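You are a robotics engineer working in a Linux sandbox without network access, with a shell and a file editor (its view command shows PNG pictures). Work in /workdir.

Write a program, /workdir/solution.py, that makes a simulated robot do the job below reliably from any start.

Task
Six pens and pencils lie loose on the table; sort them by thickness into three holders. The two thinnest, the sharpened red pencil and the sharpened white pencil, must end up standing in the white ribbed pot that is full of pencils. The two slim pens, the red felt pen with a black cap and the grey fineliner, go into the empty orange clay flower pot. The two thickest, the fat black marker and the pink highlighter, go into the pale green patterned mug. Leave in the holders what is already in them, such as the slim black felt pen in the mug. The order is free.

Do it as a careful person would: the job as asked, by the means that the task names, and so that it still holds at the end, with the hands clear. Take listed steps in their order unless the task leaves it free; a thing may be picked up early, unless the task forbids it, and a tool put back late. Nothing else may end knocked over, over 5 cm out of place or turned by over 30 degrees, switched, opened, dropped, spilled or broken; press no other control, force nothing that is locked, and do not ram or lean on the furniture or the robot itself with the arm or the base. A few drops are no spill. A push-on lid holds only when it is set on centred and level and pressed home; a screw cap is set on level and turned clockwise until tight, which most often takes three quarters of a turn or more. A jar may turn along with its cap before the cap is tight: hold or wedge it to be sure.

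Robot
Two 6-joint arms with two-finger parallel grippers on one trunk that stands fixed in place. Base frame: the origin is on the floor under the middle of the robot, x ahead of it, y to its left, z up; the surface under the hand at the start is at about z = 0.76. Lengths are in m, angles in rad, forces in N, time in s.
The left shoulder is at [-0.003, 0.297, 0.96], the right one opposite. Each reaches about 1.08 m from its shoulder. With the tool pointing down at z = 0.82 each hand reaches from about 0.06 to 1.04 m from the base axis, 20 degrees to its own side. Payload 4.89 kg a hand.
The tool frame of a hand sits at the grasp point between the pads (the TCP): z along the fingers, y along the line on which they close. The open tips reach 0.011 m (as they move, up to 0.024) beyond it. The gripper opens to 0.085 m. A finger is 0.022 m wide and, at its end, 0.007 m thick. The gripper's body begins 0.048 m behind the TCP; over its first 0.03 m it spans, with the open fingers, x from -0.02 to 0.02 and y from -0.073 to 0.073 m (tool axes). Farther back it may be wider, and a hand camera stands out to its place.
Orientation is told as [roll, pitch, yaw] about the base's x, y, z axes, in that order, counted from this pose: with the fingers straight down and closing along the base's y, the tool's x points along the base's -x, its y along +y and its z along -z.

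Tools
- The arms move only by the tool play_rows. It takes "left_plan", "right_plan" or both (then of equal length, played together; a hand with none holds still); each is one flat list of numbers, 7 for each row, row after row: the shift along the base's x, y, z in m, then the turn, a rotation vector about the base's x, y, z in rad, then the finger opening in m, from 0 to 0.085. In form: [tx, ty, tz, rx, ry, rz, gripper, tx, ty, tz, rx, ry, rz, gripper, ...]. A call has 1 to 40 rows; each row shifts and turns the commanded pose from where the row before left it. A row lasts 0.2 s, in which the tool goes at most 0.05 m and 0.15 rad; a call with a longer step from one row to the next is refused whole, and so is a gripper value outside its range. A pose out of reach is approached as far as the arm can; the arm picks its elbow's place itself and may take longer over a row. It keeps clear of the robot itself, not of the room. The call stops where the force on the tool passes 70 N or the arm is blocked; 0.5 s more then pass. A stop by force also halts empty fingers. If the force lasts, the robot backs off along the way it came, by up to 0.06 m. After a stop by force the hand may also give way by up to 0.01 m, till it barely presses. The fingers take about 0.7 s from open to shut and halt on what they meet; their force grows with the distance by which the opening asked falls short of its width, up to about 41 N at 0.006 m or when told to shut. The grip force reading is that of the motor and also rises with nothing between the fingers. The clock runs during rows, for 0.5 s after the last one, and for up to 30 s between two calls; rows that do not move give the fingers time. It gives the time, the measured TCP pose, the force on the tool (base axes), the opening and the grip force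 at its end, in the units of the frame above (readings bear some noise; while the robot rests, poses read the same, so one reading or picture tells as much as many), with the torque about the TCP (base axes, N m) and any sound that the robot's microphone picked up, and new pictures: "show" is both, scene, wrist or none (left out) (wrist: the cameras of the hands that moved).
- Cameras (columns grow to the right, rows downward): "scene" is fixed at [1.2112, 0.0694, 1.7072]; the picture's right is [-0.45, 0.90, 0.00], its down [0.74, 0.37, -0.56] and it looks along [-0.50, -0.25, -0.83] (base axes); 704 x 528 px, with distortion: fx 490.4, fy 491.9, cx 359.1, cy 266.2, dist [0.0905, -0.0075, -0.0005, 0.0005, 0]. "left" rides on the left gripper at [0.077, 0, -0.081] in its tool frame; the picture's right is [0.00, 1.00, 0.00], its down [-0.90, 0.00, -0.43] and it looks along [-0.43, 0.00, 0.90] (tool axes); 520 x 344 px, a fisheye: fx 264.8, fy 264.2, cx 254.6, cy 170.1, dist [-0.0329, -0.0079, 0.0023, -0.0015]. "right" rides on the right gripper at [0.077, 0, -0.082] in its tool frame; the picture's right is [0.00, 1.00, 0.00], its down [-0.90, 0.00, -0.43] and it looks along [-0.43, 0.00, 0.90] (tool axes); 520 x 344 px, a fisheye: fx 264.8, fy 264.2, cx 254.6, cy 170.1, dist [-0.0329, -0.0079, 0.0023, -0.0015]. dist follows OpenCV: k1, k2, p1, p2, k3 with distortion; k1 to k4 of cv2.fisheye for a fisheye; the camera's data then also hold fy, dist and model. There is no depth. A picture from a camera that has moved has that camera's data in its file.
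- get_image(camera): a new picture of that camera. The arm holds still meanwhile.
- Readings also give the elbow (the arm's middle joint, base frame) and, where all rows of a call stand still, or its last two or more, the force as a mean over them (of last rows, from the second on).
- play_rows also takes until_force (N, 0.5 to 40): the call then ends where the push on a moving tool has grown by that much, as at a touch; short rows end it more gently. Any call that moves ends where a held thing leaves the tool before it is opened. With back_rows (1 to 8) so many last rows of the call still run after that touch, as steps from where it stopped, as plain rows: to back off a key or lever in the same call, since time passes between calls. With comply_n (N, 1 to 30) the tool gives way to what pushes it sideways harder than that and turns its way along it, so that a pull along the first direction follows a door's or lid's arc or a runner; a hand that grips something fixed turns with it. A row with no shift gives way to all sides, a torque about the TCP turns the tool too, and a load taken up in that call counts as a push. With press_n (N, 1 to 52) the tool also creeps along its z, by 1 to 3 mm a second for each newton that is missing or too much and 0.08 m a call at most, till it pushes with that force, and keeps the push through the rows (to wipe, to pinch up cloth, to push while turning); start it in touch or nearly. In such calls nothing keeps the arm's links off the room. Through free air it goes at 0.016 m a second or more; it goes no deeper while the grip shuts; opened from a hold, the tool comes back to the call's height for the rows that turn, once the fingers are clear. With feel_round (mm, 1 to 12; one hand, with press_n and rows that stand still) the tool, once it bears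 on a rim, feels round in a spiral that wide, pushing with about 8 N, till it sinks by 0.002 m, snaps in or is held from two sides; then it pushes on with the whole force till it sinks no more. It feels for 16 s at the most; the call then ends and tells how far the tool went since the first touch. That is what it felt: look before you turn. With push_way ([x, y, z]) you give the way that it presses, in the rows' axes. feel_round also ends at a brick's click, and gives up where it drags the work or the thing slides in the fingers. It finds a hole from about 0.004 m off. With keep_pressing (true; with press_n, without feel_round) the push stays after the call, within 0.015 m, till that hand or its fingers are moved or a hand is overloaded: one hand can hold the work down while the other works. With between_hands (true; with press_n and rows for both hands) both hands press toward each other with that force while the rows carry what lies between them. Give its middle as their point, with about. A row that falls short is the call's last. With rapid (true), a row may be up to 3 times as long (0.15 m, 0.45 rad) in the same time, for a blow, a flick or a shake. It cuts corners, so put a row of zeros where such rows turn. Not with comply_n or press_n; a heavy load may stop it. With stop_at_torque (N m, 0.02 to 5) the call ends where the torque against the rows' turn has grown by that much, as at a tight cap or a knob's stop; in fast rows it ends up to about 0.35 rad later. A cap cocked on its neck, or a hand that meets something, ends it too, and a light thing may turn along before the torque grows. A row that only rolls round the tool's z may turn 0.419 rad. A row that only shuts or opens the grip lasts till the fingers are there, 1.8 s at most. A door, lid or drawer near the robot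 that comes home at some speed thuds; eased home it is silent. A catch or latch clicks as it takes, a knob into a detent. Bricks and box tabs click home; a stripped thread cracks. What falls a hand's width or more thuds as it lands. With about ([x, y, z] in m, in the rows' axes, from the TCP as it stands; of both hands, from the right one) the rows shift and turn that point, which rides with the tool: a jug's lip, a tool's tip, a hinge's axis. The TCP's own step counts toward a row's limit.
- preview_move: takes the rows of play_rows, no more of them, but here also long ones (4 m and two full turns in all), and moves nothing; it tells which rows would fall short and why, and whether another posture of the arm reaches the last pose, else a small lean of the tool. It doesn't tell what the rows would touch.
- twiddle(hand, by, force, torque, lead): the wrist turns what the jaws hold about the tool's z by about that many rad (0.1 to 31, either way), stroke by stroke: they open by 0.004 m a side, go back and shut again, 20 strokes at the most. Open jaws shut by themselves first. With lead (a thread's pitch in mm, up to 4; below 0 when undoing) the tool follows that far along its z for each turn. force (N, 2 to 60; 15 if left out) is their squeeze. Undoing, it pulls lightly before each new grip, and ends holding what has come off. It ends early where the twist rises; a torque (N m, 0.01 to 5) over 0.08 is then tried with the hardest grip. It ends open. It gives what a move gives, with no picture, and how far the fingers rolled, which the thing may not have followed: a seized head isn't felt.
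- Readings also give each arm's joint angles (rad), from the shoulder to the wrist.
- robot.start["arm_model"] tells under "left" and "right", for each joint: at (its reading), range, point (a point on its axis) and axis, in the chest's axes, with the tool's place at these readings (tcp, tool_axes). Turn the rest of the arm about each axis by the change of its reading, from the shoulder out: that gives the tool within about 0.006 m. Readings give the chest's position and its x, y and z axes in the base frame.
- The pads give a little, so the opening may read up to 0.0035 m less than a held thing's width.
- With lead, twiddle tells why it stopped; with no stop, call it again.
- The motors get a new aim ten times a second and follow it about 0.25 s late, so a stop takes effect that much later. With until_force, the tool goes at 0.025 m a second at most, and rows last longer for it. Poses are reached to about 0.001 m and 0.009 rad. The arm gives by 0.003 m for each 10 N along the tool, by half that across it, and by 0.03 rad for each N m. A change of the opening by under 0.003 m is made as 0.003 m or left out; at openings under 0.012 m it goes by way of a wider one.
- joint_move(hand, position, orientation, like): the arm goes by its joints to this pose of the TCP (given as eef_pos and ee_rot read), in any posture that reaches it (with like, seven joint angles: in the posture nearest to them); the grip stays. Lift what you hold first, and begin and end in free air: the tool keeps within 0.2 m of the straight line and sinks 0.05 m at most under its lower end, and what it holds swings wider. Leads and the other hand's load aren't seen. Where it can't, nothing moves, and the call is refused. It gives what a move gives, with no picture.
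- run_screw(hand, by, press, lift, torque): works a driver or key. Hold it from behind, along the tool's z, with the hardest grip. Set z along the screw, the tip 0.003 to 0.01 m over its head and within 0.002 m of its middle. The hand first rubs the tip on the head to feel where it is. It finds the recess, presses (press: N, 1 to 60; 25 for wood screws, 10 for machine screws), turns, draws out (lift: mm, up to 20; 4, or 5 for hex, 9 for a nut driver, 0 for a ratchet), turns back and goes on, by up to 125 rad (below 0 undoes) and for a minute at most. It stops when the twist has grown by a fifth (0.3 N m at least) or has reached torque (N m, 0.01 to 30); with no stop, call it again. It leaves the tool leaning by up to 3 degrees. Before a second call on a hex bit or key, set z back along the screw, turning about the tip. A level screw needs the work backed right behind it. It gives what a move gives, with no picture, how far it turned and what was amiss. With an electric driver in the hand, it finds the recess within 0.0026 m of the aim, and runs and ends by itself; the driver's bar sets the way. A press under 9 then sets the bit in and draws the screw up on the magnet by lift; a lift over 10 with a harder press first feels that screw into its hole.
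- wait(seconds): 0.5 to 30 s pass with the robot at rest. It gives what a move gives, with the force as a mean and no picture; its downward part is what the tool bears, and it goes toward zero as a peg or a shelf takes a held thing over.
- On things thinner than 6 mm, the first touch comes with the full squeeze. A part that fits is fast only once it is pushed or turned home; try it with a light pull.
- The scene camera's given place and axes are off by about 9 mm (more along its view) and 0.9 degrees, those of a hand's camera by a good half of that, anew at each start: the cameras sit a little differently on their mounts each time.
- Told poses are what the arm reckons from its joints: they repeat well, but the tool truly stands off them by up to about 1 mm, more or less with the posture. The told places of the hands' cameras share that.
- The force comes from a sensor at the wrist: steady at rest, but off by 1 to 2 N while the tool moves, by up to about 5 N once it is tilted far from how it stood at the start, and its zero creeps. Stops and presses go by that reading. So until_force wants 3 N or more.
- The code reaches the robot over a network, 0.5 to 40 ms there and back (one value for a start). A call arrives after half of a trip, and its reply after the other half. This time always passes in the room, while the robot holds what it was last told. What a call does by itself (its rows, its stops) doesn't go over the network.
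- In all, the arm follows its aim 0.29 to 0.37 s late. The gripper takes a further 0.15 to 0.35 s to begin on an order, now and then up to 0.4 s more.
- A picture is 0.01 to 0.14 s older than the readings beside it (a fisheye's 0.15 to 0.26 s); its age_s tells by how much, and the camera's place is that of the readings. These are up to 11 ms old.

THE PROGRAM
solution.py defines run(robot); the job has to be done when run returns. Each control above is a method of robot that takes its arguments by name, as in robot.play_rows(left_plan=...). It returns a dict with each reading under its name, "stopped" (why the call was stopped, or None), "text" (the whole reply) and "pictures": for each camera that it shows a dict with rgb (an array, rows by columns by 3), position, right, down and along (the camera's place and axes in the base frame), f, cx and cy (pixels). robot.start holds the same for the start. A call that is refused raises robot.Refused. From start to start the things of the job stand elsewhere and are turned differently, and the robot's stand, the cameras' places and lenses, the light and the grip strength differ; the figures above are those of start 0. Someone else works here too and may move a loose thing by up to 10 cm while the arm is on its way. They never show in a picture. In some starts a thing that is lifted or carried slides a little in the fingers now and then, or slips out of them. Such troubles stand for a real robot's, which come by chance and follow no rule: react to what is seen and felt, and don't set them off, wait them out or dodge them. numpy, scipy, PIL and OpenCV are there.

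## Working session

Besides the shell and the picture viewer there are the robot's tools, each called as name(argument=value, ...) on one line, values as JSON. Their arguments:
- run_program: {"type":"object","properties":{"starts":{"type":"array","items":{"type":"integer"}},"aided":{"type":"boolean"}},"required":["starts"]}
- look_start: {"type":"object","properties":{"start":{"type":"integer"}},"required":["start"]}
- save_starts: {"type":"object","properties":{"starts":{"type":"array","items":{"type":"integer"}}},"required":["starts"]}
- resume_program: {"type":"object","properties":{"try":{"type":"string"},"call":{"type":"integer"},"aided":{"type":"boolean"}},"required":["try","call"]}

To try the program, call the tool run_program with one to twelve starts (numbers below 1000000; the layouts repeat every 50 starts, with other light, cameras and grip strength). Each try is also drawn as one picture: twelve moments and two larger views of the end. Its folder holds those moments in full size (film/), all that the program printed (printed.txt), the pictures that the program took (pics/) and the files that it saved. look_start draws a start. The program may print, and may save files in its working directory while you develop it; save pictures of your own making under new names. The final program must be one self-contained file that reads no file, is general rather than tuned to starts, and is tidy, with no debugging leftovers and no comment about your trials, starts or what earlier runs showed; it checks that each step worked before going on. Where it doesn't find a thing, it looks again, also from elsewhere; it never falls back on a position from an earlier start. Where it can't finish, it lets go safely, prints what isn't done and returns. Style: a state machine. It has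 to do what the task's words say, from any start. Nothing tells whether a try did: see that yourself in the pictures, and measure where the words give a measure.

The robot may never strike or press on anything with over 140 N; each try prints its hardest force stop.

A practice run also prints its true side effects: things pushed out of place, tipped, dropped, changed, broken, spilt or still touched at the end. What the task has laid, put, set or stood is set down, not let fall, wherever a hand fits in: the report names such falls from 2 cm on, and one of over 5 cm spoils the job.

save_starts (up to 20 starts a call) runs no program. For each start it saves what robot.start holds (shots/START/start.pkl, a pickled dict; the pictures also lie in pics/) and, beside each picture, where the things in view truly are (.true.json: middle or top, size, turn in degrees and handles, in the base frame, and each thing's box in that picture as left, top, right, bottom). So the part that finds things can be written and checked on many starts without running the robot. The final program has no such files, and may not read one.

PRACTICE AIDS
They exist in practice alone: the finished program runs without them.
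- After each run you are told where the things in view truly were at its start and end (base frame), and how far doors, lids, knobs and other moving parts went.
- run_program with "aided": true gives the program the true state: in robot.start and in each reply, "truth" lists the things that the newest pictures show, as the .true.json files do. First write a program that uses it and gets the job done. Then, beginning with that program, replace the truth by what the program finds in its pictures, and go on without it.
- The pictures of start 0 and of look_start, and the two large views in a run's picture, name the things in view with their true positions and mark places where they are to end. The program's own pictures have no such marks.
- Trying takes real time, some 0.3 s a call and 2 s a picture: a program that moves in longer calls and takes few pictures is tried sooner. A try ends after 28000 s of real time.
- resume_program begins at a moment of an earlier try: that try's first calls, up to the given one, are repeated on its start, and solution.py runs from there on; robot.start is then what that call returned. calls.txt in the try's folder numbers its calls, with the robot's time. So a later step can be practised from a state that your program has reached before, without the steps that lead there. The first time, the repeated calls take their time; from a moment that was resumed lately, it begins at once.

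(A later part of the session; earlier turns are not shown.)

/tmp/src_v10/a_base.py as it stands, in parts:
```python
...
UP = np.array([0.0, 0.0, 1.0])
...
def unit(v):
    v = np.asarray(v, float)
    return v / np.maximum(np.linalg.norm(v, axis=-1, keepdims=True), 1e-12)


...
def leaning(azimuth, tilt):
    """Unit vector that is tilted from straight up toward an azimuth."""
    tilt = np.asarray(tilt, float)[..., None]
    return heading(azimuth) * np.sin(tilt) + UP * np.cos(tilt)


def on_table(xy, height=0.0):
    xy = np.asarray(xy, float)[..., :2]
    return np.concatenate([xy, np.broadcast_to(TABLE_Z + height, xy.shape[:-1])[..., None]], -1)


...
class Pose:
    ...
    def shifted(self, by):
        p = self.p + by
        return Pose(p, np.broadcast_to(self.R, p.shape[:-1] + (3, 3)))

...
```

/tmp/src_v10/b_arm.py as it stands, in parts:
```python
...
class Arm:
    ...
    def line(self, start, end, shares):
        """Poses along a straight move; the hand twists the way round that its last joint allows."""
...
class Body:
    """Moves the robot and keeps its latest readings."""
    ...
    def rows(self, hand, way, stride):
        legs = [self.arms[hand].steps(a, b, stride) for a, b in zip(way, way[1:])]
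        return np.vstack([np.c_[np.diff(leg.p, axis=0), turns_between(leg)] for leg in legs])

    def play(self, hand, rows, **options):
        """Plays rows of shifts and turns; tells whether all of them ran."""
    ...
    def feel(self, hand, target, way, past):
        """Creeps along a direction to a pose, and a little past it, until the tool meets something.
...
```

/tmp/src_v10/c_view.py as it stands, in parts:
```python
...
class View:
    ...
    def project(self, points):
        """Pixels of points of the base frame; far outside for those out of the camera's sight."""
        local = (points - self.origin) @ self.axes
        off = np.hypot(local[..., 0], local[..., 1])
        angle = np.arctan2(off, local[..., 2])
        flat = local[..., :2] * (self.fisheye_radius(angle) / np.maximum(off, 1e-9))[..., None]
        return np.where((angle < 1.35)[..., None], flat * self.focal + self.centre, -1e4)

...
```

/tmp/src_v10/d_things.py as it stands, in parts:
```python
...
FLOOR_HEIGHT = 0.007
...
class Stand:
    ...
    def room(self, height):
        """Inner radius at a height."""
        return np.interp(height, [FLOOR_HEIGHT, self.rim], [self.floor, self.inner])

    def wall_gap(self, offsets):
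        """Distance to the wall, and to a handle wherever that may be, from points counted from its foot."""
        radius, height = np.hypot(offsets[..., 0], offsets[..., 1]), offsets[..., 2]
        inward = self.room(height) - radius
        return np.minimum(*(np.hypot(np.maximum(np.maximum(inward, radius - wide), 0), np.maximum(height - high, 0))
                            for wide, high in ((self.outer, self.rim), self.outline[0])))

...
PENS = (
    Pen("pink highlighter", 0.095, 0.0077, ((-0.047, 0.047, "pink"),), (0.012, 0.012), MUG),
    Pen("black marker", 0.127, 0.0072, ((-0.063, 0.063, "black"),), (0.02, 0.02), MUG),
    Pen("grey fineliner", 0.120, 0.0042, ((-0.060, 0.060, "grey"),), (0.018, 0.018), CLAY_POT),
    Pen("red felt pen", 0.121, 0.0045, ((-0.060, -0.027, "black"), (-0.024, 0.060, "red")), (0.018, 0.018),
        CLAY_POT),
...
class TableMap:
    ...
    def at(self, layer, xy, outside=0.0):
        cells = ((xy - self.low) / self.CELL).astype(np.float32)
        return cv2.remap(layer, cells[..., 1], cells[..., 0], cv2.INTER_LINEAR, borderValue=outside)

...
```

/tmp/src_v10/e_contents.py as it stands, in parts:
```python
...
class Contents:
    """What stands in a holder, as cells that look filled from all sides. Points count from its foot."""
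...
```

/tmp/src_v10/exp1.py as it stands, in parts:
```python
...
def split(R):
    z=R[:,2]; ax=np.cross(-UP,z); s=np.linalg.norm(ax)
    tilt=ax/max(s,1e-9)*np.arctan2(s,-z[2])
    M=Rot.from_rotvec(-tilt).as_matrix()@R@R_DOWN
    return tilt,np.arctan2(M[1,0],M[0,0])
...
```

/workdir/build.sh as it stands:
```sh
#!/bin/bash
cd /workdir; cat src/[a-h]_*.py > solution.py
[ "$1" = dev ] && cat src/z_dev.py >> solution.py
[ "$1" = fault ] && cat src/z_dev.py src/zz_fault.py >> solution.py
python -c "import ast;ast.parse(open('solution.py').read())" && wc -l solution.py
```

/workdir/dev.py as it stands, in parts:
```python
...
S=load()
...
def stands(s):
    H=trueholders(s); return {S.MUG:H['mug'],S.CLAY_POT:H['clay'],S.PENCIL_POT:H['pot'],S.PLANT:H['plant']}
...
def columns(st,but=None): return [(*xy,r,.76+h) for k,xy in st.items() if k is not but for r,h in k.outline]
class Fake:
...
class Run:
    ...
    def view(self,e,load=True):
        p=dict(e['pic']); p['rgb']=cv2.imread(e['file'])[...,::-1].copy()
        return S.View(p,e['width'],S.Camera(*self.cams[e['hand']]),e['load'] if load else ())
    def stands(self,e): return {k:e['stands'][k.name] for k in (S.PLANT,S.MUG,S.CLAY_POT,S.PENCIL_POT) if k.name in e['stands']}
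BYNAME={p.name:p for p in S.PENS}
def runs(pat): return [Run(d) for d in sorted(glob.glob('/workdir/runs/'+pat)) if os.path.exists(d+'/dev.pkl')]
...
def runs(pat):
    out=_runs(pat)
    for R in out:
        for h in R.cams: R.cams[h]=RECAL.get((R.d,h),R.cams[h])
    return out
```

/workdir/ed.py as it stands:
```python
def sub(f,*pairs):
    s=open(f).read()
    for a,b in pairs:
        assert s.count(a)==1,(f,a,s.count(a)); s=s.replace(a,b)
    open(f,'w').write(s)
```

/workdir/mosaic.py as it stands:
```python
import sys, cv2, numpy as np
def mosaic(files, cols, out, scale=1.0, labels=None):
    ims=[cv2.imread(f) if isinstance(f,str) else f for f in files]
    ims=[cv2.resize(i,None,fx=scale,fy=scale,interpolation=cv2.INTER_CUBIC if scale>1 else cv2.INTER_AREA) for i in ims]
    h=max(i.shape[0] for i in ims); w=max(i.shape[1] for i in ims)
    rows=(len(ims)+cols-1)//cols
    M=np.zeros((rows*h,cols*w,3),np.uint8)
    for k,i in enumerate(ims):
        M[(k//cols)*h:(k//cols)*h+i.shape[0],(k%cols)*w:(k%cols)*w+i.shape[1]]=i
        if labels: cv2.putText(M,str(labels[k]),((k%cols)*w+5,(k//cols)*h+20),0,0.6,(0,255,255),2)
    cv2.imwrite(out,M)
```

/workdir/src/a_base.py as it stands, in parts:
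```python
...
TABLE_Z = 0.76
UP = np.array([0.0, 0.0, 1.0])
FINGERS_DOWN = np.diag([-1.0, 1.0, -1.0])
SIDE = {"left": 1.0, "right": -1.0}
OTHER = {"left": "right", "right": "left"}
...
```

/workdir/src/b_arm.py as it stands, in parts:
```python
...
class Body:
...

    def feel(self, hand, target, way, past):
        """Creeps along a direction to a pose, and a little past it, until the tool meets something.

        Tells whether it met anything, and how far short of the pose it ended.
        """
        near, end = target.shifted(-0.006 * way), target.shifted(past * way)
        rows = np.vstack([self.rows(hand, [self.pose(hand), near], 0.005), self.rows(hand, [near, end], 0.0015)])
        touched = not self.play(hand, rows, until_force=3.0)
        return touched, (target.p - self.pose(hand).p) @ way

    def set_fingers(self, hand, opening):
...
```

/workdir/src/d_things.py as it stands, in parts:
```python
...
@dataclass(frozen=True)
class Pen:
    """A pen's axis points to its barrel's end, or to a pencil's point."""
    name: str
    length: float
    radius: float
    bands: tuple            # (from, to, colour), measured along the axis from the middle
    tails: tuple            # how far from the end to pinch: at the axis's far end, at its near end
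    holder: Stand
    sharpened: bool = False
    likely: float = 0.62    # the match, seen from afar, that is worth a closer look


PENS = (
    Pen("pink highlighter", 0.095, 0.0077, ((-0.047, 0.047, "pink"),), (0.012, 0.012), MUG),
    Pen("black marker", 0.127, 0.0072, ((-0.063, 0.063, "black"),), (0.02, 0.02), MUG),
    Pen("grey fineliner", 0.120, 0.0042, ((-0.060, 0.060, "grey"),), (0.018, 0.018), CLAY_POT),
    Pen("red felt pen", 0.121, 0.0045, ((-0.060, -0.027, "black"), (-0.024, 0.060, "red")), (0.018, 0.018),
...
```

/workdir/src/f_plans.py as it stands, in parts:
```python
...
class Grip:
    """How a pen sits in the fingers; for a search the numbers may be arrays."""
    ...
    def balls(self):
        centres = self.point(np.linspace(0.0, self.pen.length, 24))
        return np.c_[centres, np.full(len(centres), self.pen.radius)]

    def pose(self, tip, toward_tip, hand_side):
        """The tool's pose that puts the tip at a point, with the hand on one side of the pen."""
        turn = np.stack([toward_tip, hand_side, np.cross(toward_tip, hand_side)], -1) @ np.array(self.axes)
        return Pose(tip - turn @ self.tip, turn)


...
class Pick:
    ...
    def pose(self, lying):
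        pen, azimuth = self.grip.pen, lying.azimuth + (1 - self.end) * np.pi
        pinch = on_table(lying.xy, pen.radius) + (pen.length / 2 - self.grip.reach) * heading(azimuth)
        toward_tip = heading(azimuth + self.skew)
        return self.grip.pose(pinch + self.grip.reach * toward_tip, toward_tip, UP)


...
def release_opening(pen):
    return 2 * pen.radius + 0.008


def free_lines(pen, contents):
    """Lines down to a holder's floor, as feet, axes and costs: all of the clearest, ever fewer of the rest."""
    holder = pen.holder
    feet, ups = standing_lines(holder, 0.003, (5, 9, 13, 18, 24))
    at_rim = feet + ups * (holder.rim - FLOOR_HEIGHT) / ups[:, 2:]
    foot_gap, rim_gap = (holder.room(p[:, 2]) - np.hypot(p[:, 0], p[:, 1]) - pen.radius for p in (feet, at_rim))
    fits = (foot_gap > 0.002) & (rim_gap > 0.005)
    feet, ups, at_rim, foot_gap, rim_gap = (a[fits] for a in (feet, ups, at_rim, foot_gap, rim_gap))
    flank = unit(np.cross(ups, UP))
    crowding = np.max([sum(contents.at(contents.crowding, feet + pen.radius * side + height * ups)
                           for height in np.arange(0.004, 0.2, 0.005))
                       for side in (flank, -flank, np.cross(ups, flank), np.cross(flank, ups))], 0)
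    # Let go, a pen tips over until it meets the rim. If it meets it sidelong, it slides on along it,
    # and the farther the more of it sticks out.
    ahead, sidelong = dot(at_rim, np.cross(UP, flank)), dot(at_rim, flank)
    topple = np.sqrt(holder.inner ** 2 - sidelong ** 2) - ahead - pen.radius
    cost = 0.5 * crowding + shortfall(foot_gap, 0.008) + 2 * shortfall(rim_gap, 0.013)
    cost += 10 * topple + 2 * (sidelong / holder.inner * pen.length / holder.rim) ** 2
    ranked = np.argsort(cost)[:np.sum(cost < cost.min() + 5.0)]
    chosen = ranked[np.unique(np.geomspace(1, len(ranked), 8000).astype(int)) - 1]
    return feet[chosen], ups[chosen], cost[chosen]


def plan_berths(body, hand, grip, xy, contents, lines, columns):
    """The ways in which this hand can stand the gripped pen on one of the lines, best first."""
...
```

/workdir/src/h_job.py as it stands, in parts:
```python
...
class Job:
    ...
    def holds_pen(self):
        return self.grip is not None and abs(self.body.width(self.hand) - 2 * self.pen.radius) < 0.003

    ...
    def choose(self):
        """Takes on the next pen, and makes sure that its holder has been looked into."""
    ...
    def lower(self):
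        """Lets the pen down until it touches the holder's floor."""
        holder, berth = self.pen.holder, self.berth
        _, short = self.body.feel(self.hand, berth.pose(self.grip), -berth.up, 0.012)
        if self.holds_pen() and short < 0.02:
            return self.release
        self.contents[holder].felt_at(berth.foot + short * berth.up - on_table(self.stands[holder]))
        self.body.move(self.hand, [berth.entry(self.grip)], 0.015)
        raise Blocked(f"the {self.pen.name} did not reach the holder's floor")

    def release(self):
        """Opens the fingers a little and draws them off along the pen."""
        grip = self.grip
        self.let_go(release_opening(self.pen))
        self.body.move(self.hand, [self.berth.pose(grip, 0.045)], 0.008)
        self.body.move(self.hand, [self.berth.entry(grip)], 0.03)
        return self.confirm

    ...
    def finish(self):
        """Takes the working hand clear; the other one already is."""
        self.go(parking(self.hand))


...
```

```bash
cd /workdir; grep -n "    def rows" -A16 solution.py; grep -n "^class Berth" -B1 -A18 solution.py; grep -n "    def step" -A28 solution.py | head -60; grep -n "    def recover" -A22 solution.py; grep -n "def let_go" -A10 solution.py; grep -n "^class Job" -A14 solution.py
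```

```text
283:    def rows(self, hand, way, stride):
284-        legs = [self.arms[hand].steps(a, b, stride) for a, b in zip(way, way[1:])]
285-        return np.vstack([np.c_[np.diff(leg.p, axis=0), turns_between(leg)] for leg in legs])
286-
287-    def play(self, hand, rows, **options):
288-        """Plays rows of shifts and turns; tells whether all of them ran."""
289-        rows = np.c_[rows, np.full(len(rows), self.opening[hand])]
290-        for part in np.array_split(rows, -(-len(rows) // 40)):
291-            self.reading = self.robot.play_rows(**{hand + "_plan": part.ravel().tolist()}, **options)
292-            if self.reading["stopped"]:
293-                return False
294-        return True
295-
296-    def move(self, hand, way, stride=0.045):
297-        """Goes through the poses and comes to rest at the last one."""
298-        ran = self.play(hand, np.vstack([self.rows(hand, [self.pose(hand)] + way, stride), np.zeros((1, 6))]))
299-        here = self.pose(hand)
1009-@dataclass
1010:class Berth:
1011-    """Where a pen is to stand: the place of its tip on the floor, its upward axis and the hand's side of it."""
1012-    foot: np.ndarray
1013-    up: np.ndarray
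1014-    side: np.ndarray
1015-    depth: float            # from where the tip is clear of everything in the holder to the floor
1016-    cost: float
1017-
1018-    def pose(self, grip, raised=0.0):
1019-        return grip.pose(self.foot + raised * self.up, -self.up, self.side)
1020-
1021-    def entry(self, grip):
1022-        return self.pose(grip, self.depth)
1023-
1024-
1025-def release_opening(pen):
1026-    return 2 * pen.radius + 0.008
1027-
1028-
182:    def steps(self, start, end, stride, turn=0.14):
183-        """The same line cut into steps of at most that length and turn, the start included."""
184-        probe = self.line(start, end, np.linspace(0, 1, 9))
185-        count = max(np.linalg.norm(end.p - start.p) / stride,
186-                    8 * np.linalg.norm(turns_between(probe), axis=1).max() / turn)
187-        return self.line(start, end, np.linspace(0, 1, int(count) + 2))
188-
189-
190-def turns_between(poses):
191-    return Rotation.from_matrix(poses.R[1:] @ np.swapaxes(poses.R[:-1], 1, 2)).as_rotvec()
192-
193-
194-LINK_RADIUS = 0.055
195-NO_LOAD = np.zeros((0, 4))
196-
197-
198-def column_gap(points, radii, columns):
199-    """Gap of balls to the nearest of some upright cylinders, given as x, y, radius and top."""
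200-    gap = np.full(points.shape[:-1], 1.0)
201-    for x, y, radius, top in columns:
202-        side, above = np.hypot(points[..., 0] - x, points[..., 1] - y) - radius, points[..., 2] - top
203-        outside = np.hypot(np.maximum(side, 0), np.maximum(above, 0))
204-        gap = np.minimum(gap, outside + np.minimum(np.maximum(side, above), 0) - radii)
205-    return gap
206-
207-
208-class Blocked(Exception):
209-    """A move has no free way, or did not arrive."""
210-
--
1234:    def step(self, state):
1235-        try:
1236-            return state()
1237-        except (Blocked, ValueError, self.robot.Refused) as trouble:
1238-            print(f"Trouble in {state.__name__}: {trouble}")
1239-            return self.recover
1240-
1241-    def unsorted(self):
1242-        """The pens that have not been seen in their holders, or that seem to lie on the table after all."""
1243-        return [pen for pen in PENS if pen not in self.placed or pen in self.lying]
1244-
1245-    # ------------------------------------------------------------------------------ moving and holding
1246-
1247-    def columns(self, but=None):
1248-        return [(*xy, radius, TABLE_Z + height) for stand, xy in self.stands.items() if stand is not but
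1249-                for radius, height in stand.outline]
1250-
1251-    def go(self, pose):
1252-        self.body.travel(self.hand, pose, self.columns())
1253-
1254-    def go_to_first(self, poses):
1255-        """Goes to the first of the poses that has a free way to it; gives its number, or None."""
1256-        for number, pose in enumerate(poses):
1257-            way = self.body.route(self.hand, pose, self.columns())
1258-            if way is not None:
1259-                self.body.move(self.hand, way, 0.045 if self.grip is None else 0.035)
1260-                return number
1261-        return None
1262-
--
1571:    def recover(self):
1572-        """After a step has failed: tries again with the pen in hand, or frees the hand and looks for the pen."""
1573-        if self.holds_pen():
1574-            self.tries[self.pen] += 1
1575-            if self.tries[self.pen] > MAX_TRIES + 2:
1576-                return self.finish
1577-            hopeful = self.tries[self.pen] < MAX_TRIES and self.pen.holder in self.contents
1578-            return self.sight if hopeful else self.put_back
1579-        self.slipped = self.grip is not None
1580-        if self.pick and not self.slipped:
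1581-            self.failed_picks.append(self.pick)
1582-        self.let_go(max(self.body.width(self.hand), 0.03))
1583-        self.rise(np.clip(TABLE_Z + 0.15 - self.body.pose(self.hand).p[2], 0.0, LOOK_HEIGHT))
1584-        if self.pen is not None and self.find_near([self.look()], self.body.pose(self.hand).p[:2]):
1585-            return self.choose
1586-        return self.survey
1587-
1588-    def finish(self):
1589-        """Takes the working hand clear; the other one already is."""
1590-        self.go(parking(self.hand))
1591-
1592-
1593-def run(robot):
1282:    def let_go(self, opening):
1283-        self.note_grip(None)
1284-        self.body.set_fingers(self.hand, opening)
1285-
1286-    # ------------------------------------------------------------------------------ looking
1287-
1288-    def blinds(self):
1289-        return [(*xy, stand.body[0], TABLE_Z + stand.body[1]) for stand, xy in self.stands.items()]
1290-
1291-    def look(self):
1292-        picture = self.robot.get_image(camera=self.hand)["pictures"][self.hand]
1202:class Job:
1203-    """The state machine: each state is a method that does one step, checks it and returns the next.
1204-
1205-    survey -> choose -> plan -> approach -> pinch -> sight -> carry -> aim -> lower -> release -> confirm -> choose
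1206-    A step that fails leads to recover or put_back, and from there to a new try. When no pen is left
1207-    to try, a last survey leads to finish.
1208-    """
1209-
1210-    def __init__(self, robot):
1211-        self.robot, self.body = robot, Body(robot)
1212-        self.cameras = {}
1213-        self.stands, self.contents = {}, {}         # where each stands, and what is in it
1214-        self.lying, self.maps = {}, {}              # where each loose pen lies, and the table round it
1215-        self.misses = defaultdict(list)             # places where a thing was not found on a closer look
1216-        self.placed, self.sighted_twice, self.failed_picks = set(), set(), []
```

```bash
cd /workdir; python3 - <<'E'
from dev import *
R=runs('027_start45')[0]
L=[e for e in R.looks if e['pen']=='pink highlighter' and e['state']=='confirm'][-3:]+[e for e in R.looks if e['pen']=='black marker' and e['state']=='sight'][:3]
B=[e['berth'] for e in R.looks if e['pen']=='black marker' and e['state']=='aim']
ims=[]
for e in L:
    v=R.view(e); c=S.on_table(e['stands']['mug'],0.07); uv=v.project(c); s=120
    im=cv2.resize(cv2.getRectSubPix(cv2.imread(e['file']),(s,s),tuple(map(float,uv))),(420,420),interpolation=cv2.INTER_CUBIC)
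    for (foot,side,up),col in zip(B,[(0,0,255),(0,255,255),(0,255,0)]):
        p=((v.project(np.array([foot,foot+up*.127]))-uv)*420/s+210).astype(int); cv2.line(im,tuple(map(int,p[0])),tuple(map(int,p[1])),col,1); cv2.circle(im,tuple(map(int,p[0])),4,col,1)
    ims.append(im)
    print(e['n'],[(t['name'],np.round((np.array(t['centre'])-S.on_table(e['stands']['mug']))*1e3).tolist(),t['yaw'],t['tilt']) for t in e['truth'] if t['name'] in('highlighter','felt pen') and t['centre'][2]>.79])
print([(np.round((b[0]-S.on_table(L[0]['stands']['mug']))*1e3),np.round(b[2],2)) for b in B])
cv2.imwrite('/tmp/mug45.png',np.vstack([np.hstack(ims[:3]),np.hstack(ims[3:])]))
E
```

```text
44 [('highlighter', [-8.0, 11.0, 48.0], -57.0, 125), ('felt pen', [5.0, 23.0, 57.0], 127.0, 21)]
46 [('highlighter', [-8.0, 11.0, 48.0], -57.0, 125), ('felt pen', [5.0, 23.0, 57.0], 127.0, 21)]
48 [('highlighter', [-8.0, 11.0, 48.0], -57.0, 125), ('felt pen', [5.0, 23.0, 57.0], 127.0, 21)]
60 [('highlighter', [-8.0, 10.0, 48.0], -57.0, 125), ('felt pen', [5.0, 22.0, 57.0], 127.0, 21)]
67 [('highlighter', [-7.0, 10.0, 48.0], -52.0, 125), ('felt pen', [5.0, 22.0, 57.0], 127.0, 21)]
74 [('highlighter', [-7.0, 10.0, 48.0], -52.0, 125)]
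[(array([ 0., -2.,  7.]), array([-0.03, -0.22,  0.97])), (array([ 0., 16.,  7.]), array([-0.22, -0.21,  0.95])), (array([15.,  1.,  7.]), array([-0.04, -0.08,  1.  ]))]
```

View /tmp/mug45.png

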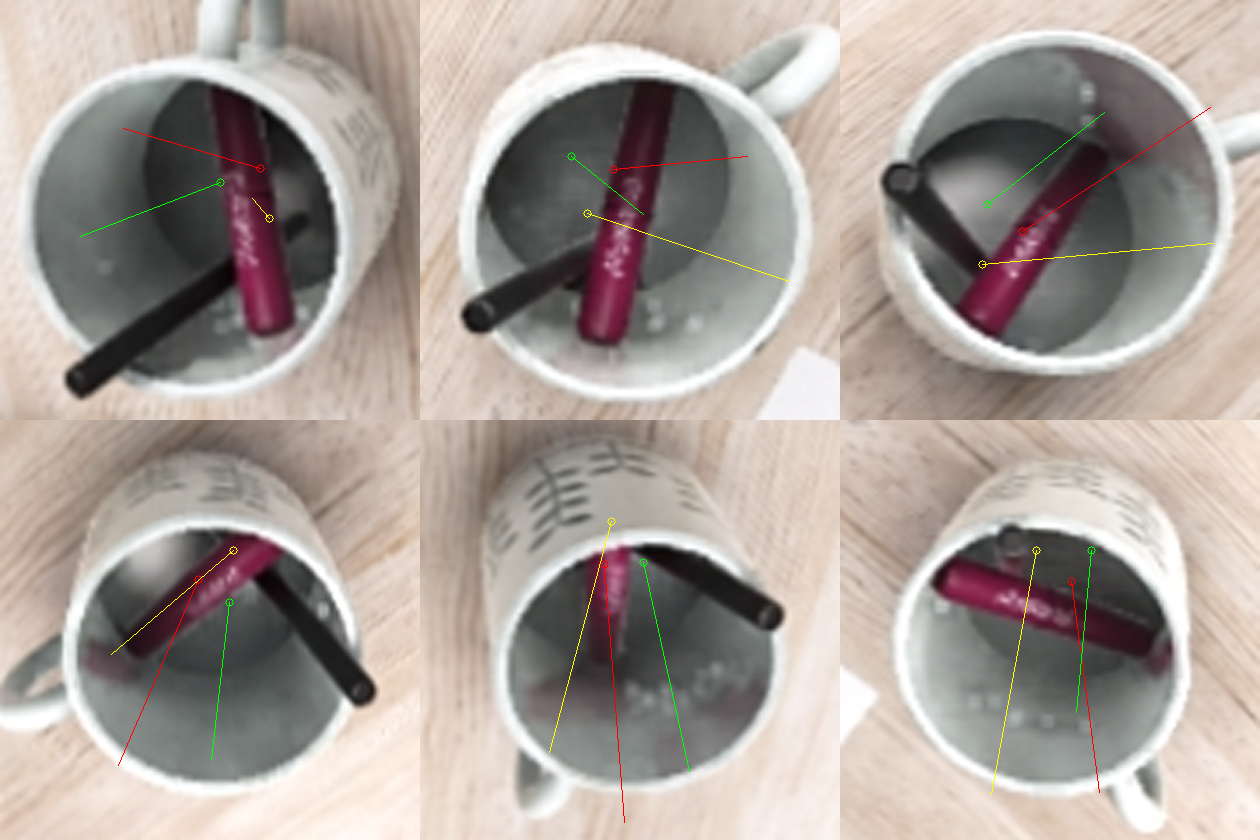

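```bash
cd /workdir; cat > t_mug.py <<'E'
from dev import *
from scipy import ndimage
import multiprocessing as mp, copy
def one(R):
    out=[]
    for first,second,H in(('pink highlighter','black marker',S.MUG),):
        A=[e for e in R.looks if e['pen']==first and e['state']=='choose'][-3:]
        Bv=[e for e in R.looks if e['pen']==first and e['state']=='confirm'][-3:]
        e=[e for e in R.looks if e['pen']==second and e['state']=='aim']
        if len(A)<3 or len(Bv)<3 or not e: return f'{R.d[-14:]} -'
        n=len(e); e=e[0]; xy=e['stands'][H.name]; pen=BYNAME[second]
        C0=S.Contents(H,xy,[R.view(x) for x in A]); C=S.Contents(H,xy,[R.view(x) for x in Bv],C0)
        B=S.Body(Fake(0)); g=S.Grip(pen,*e['grip']); t=f"{R.d.split('/')[-1][:16]:16s} n{n}"
        for new,w in((0.5,1),(1,1),(1,2),(1,3)):
            C.crowding=w*ndimage.gaussian_filter(C.filled-(1-new)*C.added,0.004/C.CELL)
            bs=S.plan_berths(B,e['hand'],g,xy,C,S.free_lines(pen,C),columns(R.stands(e),H))
            if not bs: t+=' | none'; continue
            b=bs[0]; f=b.foot-S.on_table(xy); pts=f+np.arange(0.012,.13,.003)[:,None]*b.up
            gap=C.at(C.distance,pts).min()-pen.radius
            cen,rad,_=B.balls(e['hand'],b.pose(g),S.release_opening(pen),S.NO_LOAD); wall=(H.wall_gap(cen-S.on_table(xy))-rad).min()
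            r=f+b.up*(H.rim-f[2])/b.up[2]
            t+=f" | gap{gap*1e3:3.0f} wall{wall*1e3:3.0f} rim{(H.inner-np.hypot(*r[:2])-pen.radius)*1e3:3.0f} foot{(H.floor-np.hypot(*f[:2])-pen.radius)*1e3:3.0f}"
        out.append(t)
    return '\n'.join(out)
if __name__=='__main__':
    RS=[R for a in sys.argv[1:] for R in runs(a)]
    def f(i): return one(RS[i])
    with mp.Pool(2) as p:
        for t in p.imap(f,range(len(RS))): print(t,flush=True)
E
timeout 570 python3 t_mug.py '02[2367]*' '01[6-9]*' 2>&1 | tail -40
```

```text
multiprocessing.pool.RemoteTraceback: 
"""
Traceback (most recent call last):
  File "/workdir/t_mug.py", line 27, in f
    def f(i): return one(RS[i])
                     ~~~^^^^^^^
  File "/workdir/t_mug.py", line 20, in one
    cen,rad,_=B.balls(e['hand'],b.pose(g),S.release_opening(pen),S.NO_LOAD); wall=(H.wall_gap(cen-S.on_table(xy))-rad).min()
              ~~~~~~~^^^^^^^^^^^^^^^^^^^^^^^^^^^^^^^^^^^^^^^^^^^^^^^^^^^^^^
  File "/tmp/sol.py", line 236, in balls
    _, slack, links = self.arms[hand].solve(poses)
                      ~~~~~~~~~~~~~~~~~~~~~^^^^^^^
  File "/tmp/sol.py", line 144, in solve
    along = poses.R[:, :, 2]
            ~~~~~~~^^^^^^^^^
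IndexError: too many indices for array: array is 2-dimensional, but 3 were indexed
"""

The above exception was the direct cause of the following exception:

Traceback (most recent call last):
  File "/workdir/t_mug.py", line 29, in <module>
    for t in p.imap(f,range(len(RS))): print(t,flush=True)
             ~~~~~~^^^^^^^^^^^^^^^^^^
IndexError: too many indices for array: array is 2-dimensional, but 3 were indexed
```

```bash
cd /workdir; sed -i "s/B.balls(e\['hand'\],b.pose(g),/B.balls(e['hand'],S.Pose.stack([b.pose(g)]),/" t_mug.py; timeout 570 python3 t_mug.py '02[2367]*' '01[6-9]*' 2>&1 | tail -40 | sed 's/ wall/ w/g; s/ rim/ r/g; s/ foot/ f/g; s/gap//g; s/_start/_/'
```

```text
022_39000   n1 |  -7 w  8 r 10 f  8 |  -7 w  9 r  7 f 17 |  -7 w 10 r  7 f 10 |  -7 w 10 r  7 f 10
022_40002   n1 |  -2 w  5 r  7 f  5 |  -5 w  5 r  6 f  4 |  -3 w  5 r  6 f  3 |  -3 w  5 r  6 f  3
022_41018   n1 |  -2 w 11 r  5 f  8 |  -2 w 11 r  5 f  8 |   1 w 10 r  8 f  5 |   1 w 10 r  8 f  5
022_42024   n1 |  -1 w  4 r  6 f  4 |   3 w  4 r  7 f  5 |   2 w  4 r  7 f  4 |   2 w  4 r  7 f  4
022_43027   n1 |  -1 w 11 r  7 f 11 |   3 w 12 r  8 f  5 |   3 w 10 r  6 f  7 |   4 w 11 r  6 f  4
023_544025  n1 |  -1 w 13 r  6 f  4 |   1 w 12 r  6 f  3 |   1 w 12 r  6 f  3 |   1 w 12 r  6 f  3
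023_645029  n1 |  -4 w  2 r 12 f  8 |  -4 w  2 r 12 f  8 |  -4 w  2 r 12 f  8 |  -4 w  2 r 12 f  8
023_746030  n1 |  -7 w 11 r 10 f  8 |  -7 w 11 r  8 f  5 |  -6 w 10 r  6 f  3 |  -6 w 10 r  6 f  3
023_847032  n1 |   1 w  4 r  8 f  5 |   1 w  4 r  8 f  5 |   1 w  4 r  6 f  3 |   1 w  4 r  6 f  3
023_948033  n1 |   4 w  9 r  5 f  3 |   4 w  9 r  5 f  3 |   4 w  9 r  5 f  3 |   4 w  9 r  5 f  3
026_40      n1 |  -0 w  9 r 21 f  5 |   3 w  8 r 19 f  3 |   3 w  3 r 12 f  6 |   3 w  3 r 12 f  6
026_45      n1 |  -3 w  8 r 19 f  3 |  -3 w  4 r 16 f  3 |  -2 w  2 r  7 f  3 |  -2 w  2 r  7 f  3
027_17006   n1 |  -1 w  9 r 21 f  4 |  -0 w  8 r 19 f  4 |   5 w  3 r 12 f  3 |   5 w  3 r 12 f  3
027_31022   n1 |  -5 w  5 r 19 f  8 |  -1 w  2 r 15 f  4 |   1 w  3 r  6 f  3 |   1 w  3 r  6 f  3
027_45      n3 |  -7 w 10 r  9 f 20 |  -4 w  6 r 16 f  3 |  -2 w  2 r  5 f  3 |  -2 w  2 r  5 f  3
027_544025  n1 |  -5 w  5 r  9 f  7 |  -7 w  5 r  6 f  4 |  -7 w  4 r  6 f  4 |  -7 w  5 r  5 f  3
027_645029  n1 |  -7 w 11 r  6 f  4 |  -7 w 11 r  6 f  4 |  -7 w 11 r  6 f  4 |  -7 w 11 r  6 f  4
016_14003   n1 |   2 w  7 r 18 f  7 |   2 w  7 r 18 f  7 |   4 w  3 r 14 f  5 |   4 w  3 r 14 f  5
016_15004   n1 |   2 w  9 r  5 f  8 |   2 w  9 r  5 f  8 |   3 w  3 r  7 f  4 |   3 w  3 r  7 f  4
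016_16005   n1 |   2 w  4 r  8 f  5 |   2 w  4 r  6 f  4 |   3 w  4 r  5 f  3 |   3 w  4 r  5 f  3
016_17006   n1 |   1 w  3 r  8 f  6 |   2 w  3 r  8 f  4 |   2 w  3 r  8 f  4 |   2 w  3 r  8 f  4
016_18007   n1 |  -0 w  9 r 21 f  9 |   4 w  6 r 17 f  5 |   4 w  6 r 17 f  5 |   4 w  6 r 17 f  5
017_19008   n1 |  -7 w  4 r 11 f  9 |  -6 w  4 r 11 f  8 |  -3 w  4 r  8 f  5 |  -3 w  4 r  8 f  5
017_20010   n1 |   1 w 14 r  5 f  3 |   1 w 14 r  5 f  3 |  -1 w 12 r  6 f  3 |  -1 w 12 r  6 f  3
017_21012   n1 |  -7 w  7 r 20 f 10 |  -7 w  5 r 16 f  7 |  -7 w  5 r 16 f  7 |  -5 w  3 r 12 f  3
017_22013   n1 |   3 w  4 r  6 f  4 |   3 w  4 r  6 f  4 |   2 w  4 r  6 f  3 |   2 w  4 r  6 f  3
017_23014   n1 |   6 w  7 r  9 f  7 |   6 w  7 r  9 f  7 |   6 w  7 r  9 f  7 |   9 w  6 r  6 f  4
018_24015   n1 |  -7 w  4 r  8 f  5 |   2 w  4 r  6 f  3 |   1 w  4 r  5 f  3 |   1 w  4 r  5 f  3
018_25016   n2 |  -1 w  5 r  8 f  6 |   2 w  5 r  6 f  4 |   3 w  5 r  6 f  3 |   3 w  5 r  6 f  3
018_26017   n1 |  -7 w 11 r  8 f 10 |  -0 w 12 r  6 f  3 |  -0 w 12 r  6 f  3 |  -0 w 12 r  6 f  3
018_27019   n1 |   1 w  5 r 10 f  6 |   1 w  5 r 10 f  6 |   4 w  5 r  8 f  4 |   3 w  4 r  7 f  4
018_28020   n2 |  -7 w 10 r 24 f  7 |  -7 w  6 r 20 f  5 |  -3 w  5 r 18 f  4 |  -7 w 11 r  6 f  8
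019_29026   n1 |  -0 w  3 r  9 f  7 |   4 w  2 r  6 f  4 |   4 w  2 r  6 f  4 |   4 w  2 r  6 f  4
019_30015   n1 |   1 w  4 r  7 f  5 |   6 w  4 r  6 f  4 |   8 w  4 r  6 f  4 |   8 w  4 r  6 f  4
019_31022   n1 |  -4 w  6 r 17 f  5 |   1 w  4 r 13 f  5 |   1 w  5 r 15 f  4 |   4 w  2 r 14 f  7
019_32031   n1 |  -3 w  5 r 11 f  8 |  -1 w  4 r  8 f  5 |   2 w  4 r  6 f  4 |   2 w  4 r  6 f  4
019_33037   n1 |   2 w 10 r  7 f  4 |   2 w 10 r  7 f  4 |   2 w 10 r  7 f  4 |   2 w 10 r  7 f  4
```

```bash
cd /workdir; python3 - <<'E'
from ed import sub
import glob
F=lambda key:[f for f in sorted(glob.glob('src/[a-h]_*.py')) if key in open(f).read()][0]
sub('src/f_plans.py',
("""def free_lines(pen, contents):
""","""def leeway(pen, feet, ups):
    \"\"\"For lines in a pen's holder: where they pass the rim, and the pen's gaps to the wall at the floor and there.\"\"\"
    holder = pen.holder
    at_rim = feet + ups * (holder.rim - FLOOR_HEIGHT) / ups[..., 2:]
    return at_rim, *(holder.room(p[..., 2]) - np.hypot(p[..., 0], p[..., 1]) - pen.radius for p in (feet, at_rim))


def free_lines(pen, contents):
"""),
("""    at_rim = feet + ups * (holder.rim - FLOOR_HEIGHT) / ups[:, 2:]
    foot_gap, rim_gap = (holder.room(p[:, 2]) - np.hypot(p[:, 0], p[:, 1]) - pen.radius for p in (feet, at_rim))
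""","""    at_rim, foot_gap, rim_gap = leeway(pen, feet, ups)
"""))
sub(F('class Pen:'),
("""    likely: float = 0.62    # the match, seen from afar, that is worth a closer look
""","""    likely: float = 0.62    # the match, seen from afar, that is worth a closer look

    @property
    def top_heavy(self):
        \"\"\"Whether its middle is above the rim when it stands in its holder.\"\"\"
        return FLOOR_HEIGHT + self.length / 2 > self.holder.rim
"""))
sub(F('    def feel('),
("""        touched = not self.play(hand, rows, until_force=3.0)
        return touched, (target.p - self.pose(hand).p) @ way
""","""        touched = not self.play(hand, rows, until_force=TOUCH)
        return touched, (target.p - self.pose(hand).p) @ way

    def creep(self, hand, way):
        \"\"\"Goes slowly through the poses, as far as the tool meets nothing.\"\"\"
        self.play(hand, self.rows(hand, [self.pose(hand)] + way, 0.0015), until_force=TOUCH)
"""),
("LINK_RADIUS = 0.055\n","LINK_RADIUS = 0.055\nTOUCH = 3.0                 # the growth in force that counts as a touch\n"))
sub('src/h_job.py',
("""        if self.holds_pen() and short < 0.02:
            return self.release
""","""        if self.holds_pen() and short < 0.02:
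            return self.settle if self.pen.top_heavy else self.release
"""),
("""    def release(self):
""","""    def settle(self):
        \"\"\"Moves a top-heavy pen over to the rim: if it tipped against it, its foot would be kicked away.\"\"\"
        berth, here = self.berth, self.body.pose(self.hand)
        at_rim, *gaps = leeway(self.pen, berth.foot - on_table(self.stands[self.pen.holder]), berth.up)
        there = here.shifted(unit(at_rim * LEVEL) * (min(gaps) - 0.002))
        self.body.creep(self.hand, [here.shifted(0.003 * UP), there.shifted(0.003 * UP), there])
        self.berth = replace(berth, foot=berth.foot + (self.body.pose(self.hand).p - here.p) * LEVEL)
        return self.release

    def release(self):
"""),
("""    survey -> choose -> plan -> approach -> pinch -> sight -> carry -> aim -> lower -> release -> confirm -> choose
    A step that fails leads to recover or put_back, and from there to a new try. When no pen is left
    to try, a last survey leads to finish.
""","""    survey -> choose -> plan -> approach -> pinch -> sight -> carry -> aim -> lower (-> settle) -> release
    -> confirm -> choose. A step that fails leads to recover or put_back, and from there to a new try.
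    When no pen is left to try, a last survey leads to finish.
"""))
sub(F('UP = np.array'),("UP = np.array([0.0, 0.0, 1.0])\n","UP = np.array([0.0, 0.0, 1.0])\nLEVEL = np.array([1.0, 1.0, 0.0])\n"))
E
grep -n "FLOOR_HEIGHT =" src/*.py; grep -n "\[1, 1, 0\]\|\[1.0, 1.0, 0.0\]" src/[a-h]*.py; python3 - <<'E'
from dev import *
print([(p.name,p.top_heavy) for p in S.PENS]); print(S.leeway(S.PENS[5],np.array([0,.026,.007]),S.leaning(1.5,.157)))
E
./build.sh dev
```

```text
src/d_things.py:36:FLOOR_HEIGHT = 0.007
src/a_base.py:19:LEVEL = np.array([1.0, 1.0, 0.0])
src/b_arm.py:168:        home = arm.base + 0.45 * unit((start.p + goal.p) / 2 * [1, 1, 0] - arm.base * [1, 1, 0])
src/d_things.py:137:        away = unit(on_table(places) * [1, 1, 0] - view.origin * [1, 1, 0])
[('pink highlighter', False), ('black marker', False), ('grey fineliner', False), ('red felt pen', False), ('white pencil', False), ('red pencil', True)]
(array([0.0008, 0.0374, 0.079 ]), np.float64(0.013499999999999998), np.float64(0.009122052781373024))
1689 solution.py
```

run_program(starts=[17006,31022,645029,42024], aided=true)

```text
start 17006: the program ran to its end; ended at 396 s after 223 calls; force stops 0; side effects: none; picture: runs/028_start17006/film.png
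truly, at the start (base frame, m): pencil with a red lead middle [0.488, 0.167, 0.764], turned 18.0 degrees; pencil pot top [0.899, 0.238, 0.767], turned -90.0 degrees; round wooden stand middle [0.935, -0.003, 0.787], turned -90.0 degrees; pencil with a white lead middle [0.589, 0.318, 0.763], turned 63.0 degrees; marker middle [0.464, -0.25, 0.767], turned -90.0 degrees; mug with a seedling pattern middle [0.854, -0.23, 0.809], turned -55.0 degrees; highlighter middle [0.444, -0.38, 0.768], turned -90.0 degrees; felt pen middle [0.455, 0.0, 0.765], turned -90.0 degrees; new clay pot middle [0.73, -0.57, 0.81], turned -92.0 degrees; fineliner middle [0.385, -0.12, 0.764], turned -90.0 degrees; marker cap middle [0.413, -0.25, 0.768], turned -90.0 degrees; mount board card middle [0.565, -0.36, 0.761], turned -87.0 degrees; front left viola flower middle [0.879, 0.001, 0.978], turned -90.0 degrees; highlighter cap middle [0.409, -0.38, 0.768], turned -90.0 degrees; felt pen cap middle [0.407, 0.0, 0.765], turned -90.0 degrees; lowest front viola flower middle [0.868, -0.019, 0.958], turned -90.0 degrees
truly, at the end (base frame, m): pencil with a red lead middle [0.903, 0.281, 0.853], turned 86.0 degrees; pencil pot top [0.899, 0.238, 0.767], turned -90.0 degrees; round wooden stand middle [0.935, -0.003, 0.787], turned -90.0 degrees; pencil with a white lead middle [0.914, 0.279, 0.831], turned 72.0 degrees; marker middle [0.854, -0.204, 0.844], turned -14.0 degrees; mug with a seedling pattern middle [0.854, -0.23, 0.809], turned -55.0 degrees; felt pen middle [0.716, -0.542, 0.831], turned 29.0 degrees; new clay pot middle [0.73, -0.57, 0.81], turned -92.0 degrees; fineliner middle [0.703, -0.586, 0.83], turned 121.0 degrees; rubber mallet middle [0.37, -0.591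, 0.779], turned -90.0 degrees; claw hammer middle [0.401, 0.725, 0.773], turned -90.0 degrees; rubber stamp middle [0.55, -0.65, 0.799], turned -90.0 degrees; ink pad middle [0.555, -0.557, 0.766], turned 0.0 degrees; ink pad lid middle [0.555, -0.483, 0.762], turned to 180.0 degrees (shut 0.0, open 180.0)
truly, parts that move: ink pad lid turns from 0 (shut) to 180 (open) degrees: 180 at the start, 180 to 180 on the way, 180 at the end
states 66 tries [1, 1, 1, 1, 1, 1]

start 31022: the program ran to its end; ended at 405 s after 225 calls; force stops 0; side effects: none; picture: runs/028_start31022/film.png
truly, at the start (base frame, m): pencil with a red lead middle [0.538, 0.41, 0.764], turned 130.0 degrees; pencil pot top [0.899, 0.288, 0.767], turned -90.0 degrees; round wooden stand middle [0.935, 0.047, 0.787], turned -90.0 degrees; pencil with a white lead middle [0.717, 0.336, 0.763], turned -126.0 degrees; marker middle [0.464, -0.2, 0.767], turned -90.0 degrees; mug with a seedling pattern middle [1.037, -0.186, 0.809], turned -142.0 degrees; highlighter middle [0.444, -0.33, 0.768], turned -90.0 degrees; felt pen middle [0.455, 0.05, 0.765], turned -90.0 degrees; new clay pot middle [0.787, -0.194, 0.81], turned 121.0 degrees; fineliner middle [0.385, -0.07, 0.764], turned -90.0 degrees; mount board card middle [0.565, -0.31, 0.761], turned -87.0 degrees; marker cap middle [0.413, -0.2, 0.768], turned -90.0 degrees; scribbled paper sheet middle [0.619, -0.034, 0.76], its own corners [[0.539, 0.066, 0.76], [0.551, -0.143, 0.76], [0.699, -0.135, 0.76], [0.687, 0.075, 0.76]], 100% lying open; highlighter cap middle [0.409, -0.33, 0.768], turned -90.0 degrees; right-hand viola flower middle [0.899, -0.008, 0.99], turned -90.0 degrees; ink pad lid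 middle [0.555, -0.433, 0.762], turned to 180.0 degrees (shut 0.0, open 180.0)
truly, at the end (base frame, m): pencil with a red lead middle [0.904, 0.336, 0.848], turned 89.0 degrees; pencil pot top [0.899, 0.288, 0.767], turned -90.0 degrees; round wooden stand middle [0.935, 0.047, 0.787], turned -90.0 degrees; pencil with a white lead middle [0.913, 0.328, 0.831], turned 73.0 degrees; marker middle [1.033, -0.179, 0.844], turned -57.0 degrees; mug with a seedling pattern middle [1.037, -0.186, 0.809], turned -142.0 degrees; felt pen middle [0.793, -0.163, 0.831], turned -15.0 degrees; new clay pot middle [0.787, -0.194, 0.81], turned 121.0 degrees; fineliner middle [0.766, -0.19, 0.825], turned 74.0 degrees; rubber mallet middle [0.37, -0.541, 0.779], turned -90.0 degrees; claw hammer middle [0.401, 0.775, 0.773], turned -90.0 degrees; rubber stamp middle [0.55, -0.6, 0.799], turned -90.0 degrees; ink pad middle [0.555, -0.507, 0.766], turned 0.0 degrees; ink pad lid middle [0.555, -0.433, 0.762], turned to 180.0 degrees (shut 0.0, open 180.0)
truly, parts that move: ink pad lid turns from 0 (shut) to 180 (open) degrees: 180 at the start, 180 to 180 on the way, 180 at the end; front left nail slides from 0 (shut) to 20 (open) mm: 0 at the start, 0 to 0 on the way, 0 at the end; back left nail slides from 0 (shut) to 20 (open) mm: 0 at the start, 0 to 0 on the way, 0 at the end
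states 66 tries [1, 1, 1, 1, 1, 1]

start 645029: the program ran to its end; ended at 410 s after 226 calls; force stops 0; side effects: none; picture: runs/028_start645029/film.png
truly, at the start (base frame, m): pencil with a red lead middle [0.769, 0.458, 0.764], turned -129.0 degrees; pencil pot top [0.899, 0.288, 0.767], turned -90.0 degrees; round wooden stand middle [0.935, 0.047, 0.787], turned -90.0 degrees; pencil with a white lead middle [0.427, 0.435, 0.763], turned 97.0 degrees; marker middle [0.464, -0.2, 0.767], turned -90.0 degrees; mug with a seedling pattern middle [0.967, -0.154, 0.809], turned 153.0 degrees; highlighter middle [0.444, -0.33, 0.768], turned -90.0 degrees; felt pen middle [0.455, 0.05, 0.765], turned -90.0 degrees; new clay pot middle [0.802, -0.18, 0.81], turned 19.0 degrees; fineliner middle [0.385, -0.07, 0.764], turned -90.0 degrees; pencil with a black lead middle [0.862, 0.268, 0.834], turned 9.0 degrees; pencil with a sky blue lead middle [0.87, 0.324, 0.843], turned 131.0 degrees; pencil with a dark grey lead middle [0.864, 0.277, 0.825], turned 13.0 degrees; pencil with a violet lead middle [0.877, 0.328, 0.842], turned 112.0 degrees; hb graphite pencil middle [0.875, 0.25, 0.839], turned -130.0 degrees; nine-b graphite pencil middle [0.867, 0.287, 0.825], turned -166.0 degrees
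truly, at the end (base frame, m): pencil with a red lead middle [0.904, 0.331, 0.854], turned 87.0 degrees; pencil pot top [0.899, 0.288, 0.767], turned -90.0 degrees; round wooden stand middle [0.935, 0.047, 0.787], turned -90.0 degrees; pencil with a white lead middle [0.914, 0.329, 0.831], turned 74.0 degrees; marker middle [0.971, -0.187, 0.843], turned -29.0 degrees; mug with a seedling pattern middle [0.967, -0.154, 0.809], turned 153.0 degrees; highlighter middle [0.978, -0.15, 0.828], turned -29.0 degrees; felt pen middle [0.779, -0.194, 0.829], turned 119.0 degrees; new clay pot middle [0.802, -0.18, 0.81], turned 19.0 degrees; fineliner middle [0.789, -0.151, 0.83], turned 31.0 degrees; rubber mallet middle [0.37, -0.541, 0.779], turned -90.0 degrees; claw hammer middle [0.401, 0.775, 0.773], turned -90.0 degrees; rubber stamp middle [0.55, -0.6, 0.799], turned -90.0 degrees; ink pad middle [0.555, -0.507, 0.766], turned 0.0 degrees; ink pad lid middle [0.555, -0.433, 0.762], turned to 180.0 degrees (shut 0.0, open 180.0)
truly, parts that move: ink pad lid turns from 0 (shut) to 180 (open) degrees: 180 at the start, 180 to 180 on the way, 180 at the end; front left nail slides from 0 (shut) to 20 (open) mm: 0 at the start, 0 to 0 on the way, 0 at the end
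states 66 tries [1, 1, 1, 1, 1, 1]

start 42024: the program ran to its end; ended at 414 s after 226 calls; force stops 0; side effects: none; picture: runs/028_start42024/film.png
truly, at the start (base frame, m): pencil with a red lead middle [0.709, 0.136, 0.764], turned -100.0 degrees; pencil pot top [0.849, 0.338, 0.767], turned -90.0 degrees; round wooden stand middle [0.885, 0.097, 0.787], turned -90.0 degrees; pencil with a white lead middle [0.448, 0.237, 0.763], turned -31.0 degrees; marker middle [0.414, -0.15, 0.767], turned -90.0 degrees; mug with a seedling pattern middle [0.885, -0.113, 0.809], turned -33.0 degrees; highlighter middle [0.394, -0.28, 0.768], turned -90.0 degrees; felt pen middle [0.405, 0.1, 0.765], turned -90.0 degrees; new clay pot middle [0.722, -0.283, 0.81], turned -19.0 degrees; fineliner middle [0.335, -0.02, 0.764], turned -90.0 degrees; front left viola flower middle [0.829, 0.101, 0.978], turned -90.0 degrees; lowest front viola flower middle [0.818, 0.081, 0.958], turned -90.0 degrees; mount board card middle [0.515, -0.26, 0.761], turned -87.0 degrees; high middle viola flower middle [0.862, 0.08, 1.011], turned -90.0 degrees; right-hand viola flower middle [0.849, 0.042, 0.99], turned -90.0 degrees; highlighter cap middle [0.359, -0.28, 0.768], turned -90.0 degrees
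truly, at the end (base frame, m): pencil with a red lead middle [0.852, 0.381, 0.853], turned 85.0 degrees; pencil pot top [0.849, 0.338, 0.767], turned -90.0 degrees; round wooden stand middle [0.885, 0.097, 0.787], turned -90.0 degrees; pencil with a white lead middle [0.863, 0.379, 0.831], turned 73.0 degrees; marker middle [0.888, -0.113, 0.844], turned 1.0 degrees; mug with a seedling pattern middle [0.885, -0.113, 0.809], turned -33.0 degrees; highlighter middle [0.886, -0.085, 0.827], turned -43.0 degrees; felt pen middle [0.734, -0.308, 0.829], turned -150.0 degrees; new clay pot middle [0.722, -0.283, 0.81], turned -19.0 degrees; fineliner middle [0.696, -0.265, 0.83], turned 57.0 degrees; rubber mallet middle [0.32, -0.491, 0.779], turned -90.0 degrees; rubber stamp middle [0.5, -0.55, 0.799], turned -90.0 degrees; claw hammer middle [0.351, 0.825, 0.773], turned -90.0 degrees; ink pad middle [0.505, -0.457, 0.766], turned 0.0 degrees; twig plant label middle [0.613, 0.647, 0.766], turned -158.0 degrees; ink pad lid middle [0.505, -0.383, 0.762], turned to 180.0 degrees (shut 0.0, open 180.0)
truly, parts that move: ink pad lid turns from 0 (shut) to 180 (open) degrees: 180 at the start, 180 to 180 on the way, 180 at the end
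states 66 tries [1, 1, 1, 1, 1, 1]
```

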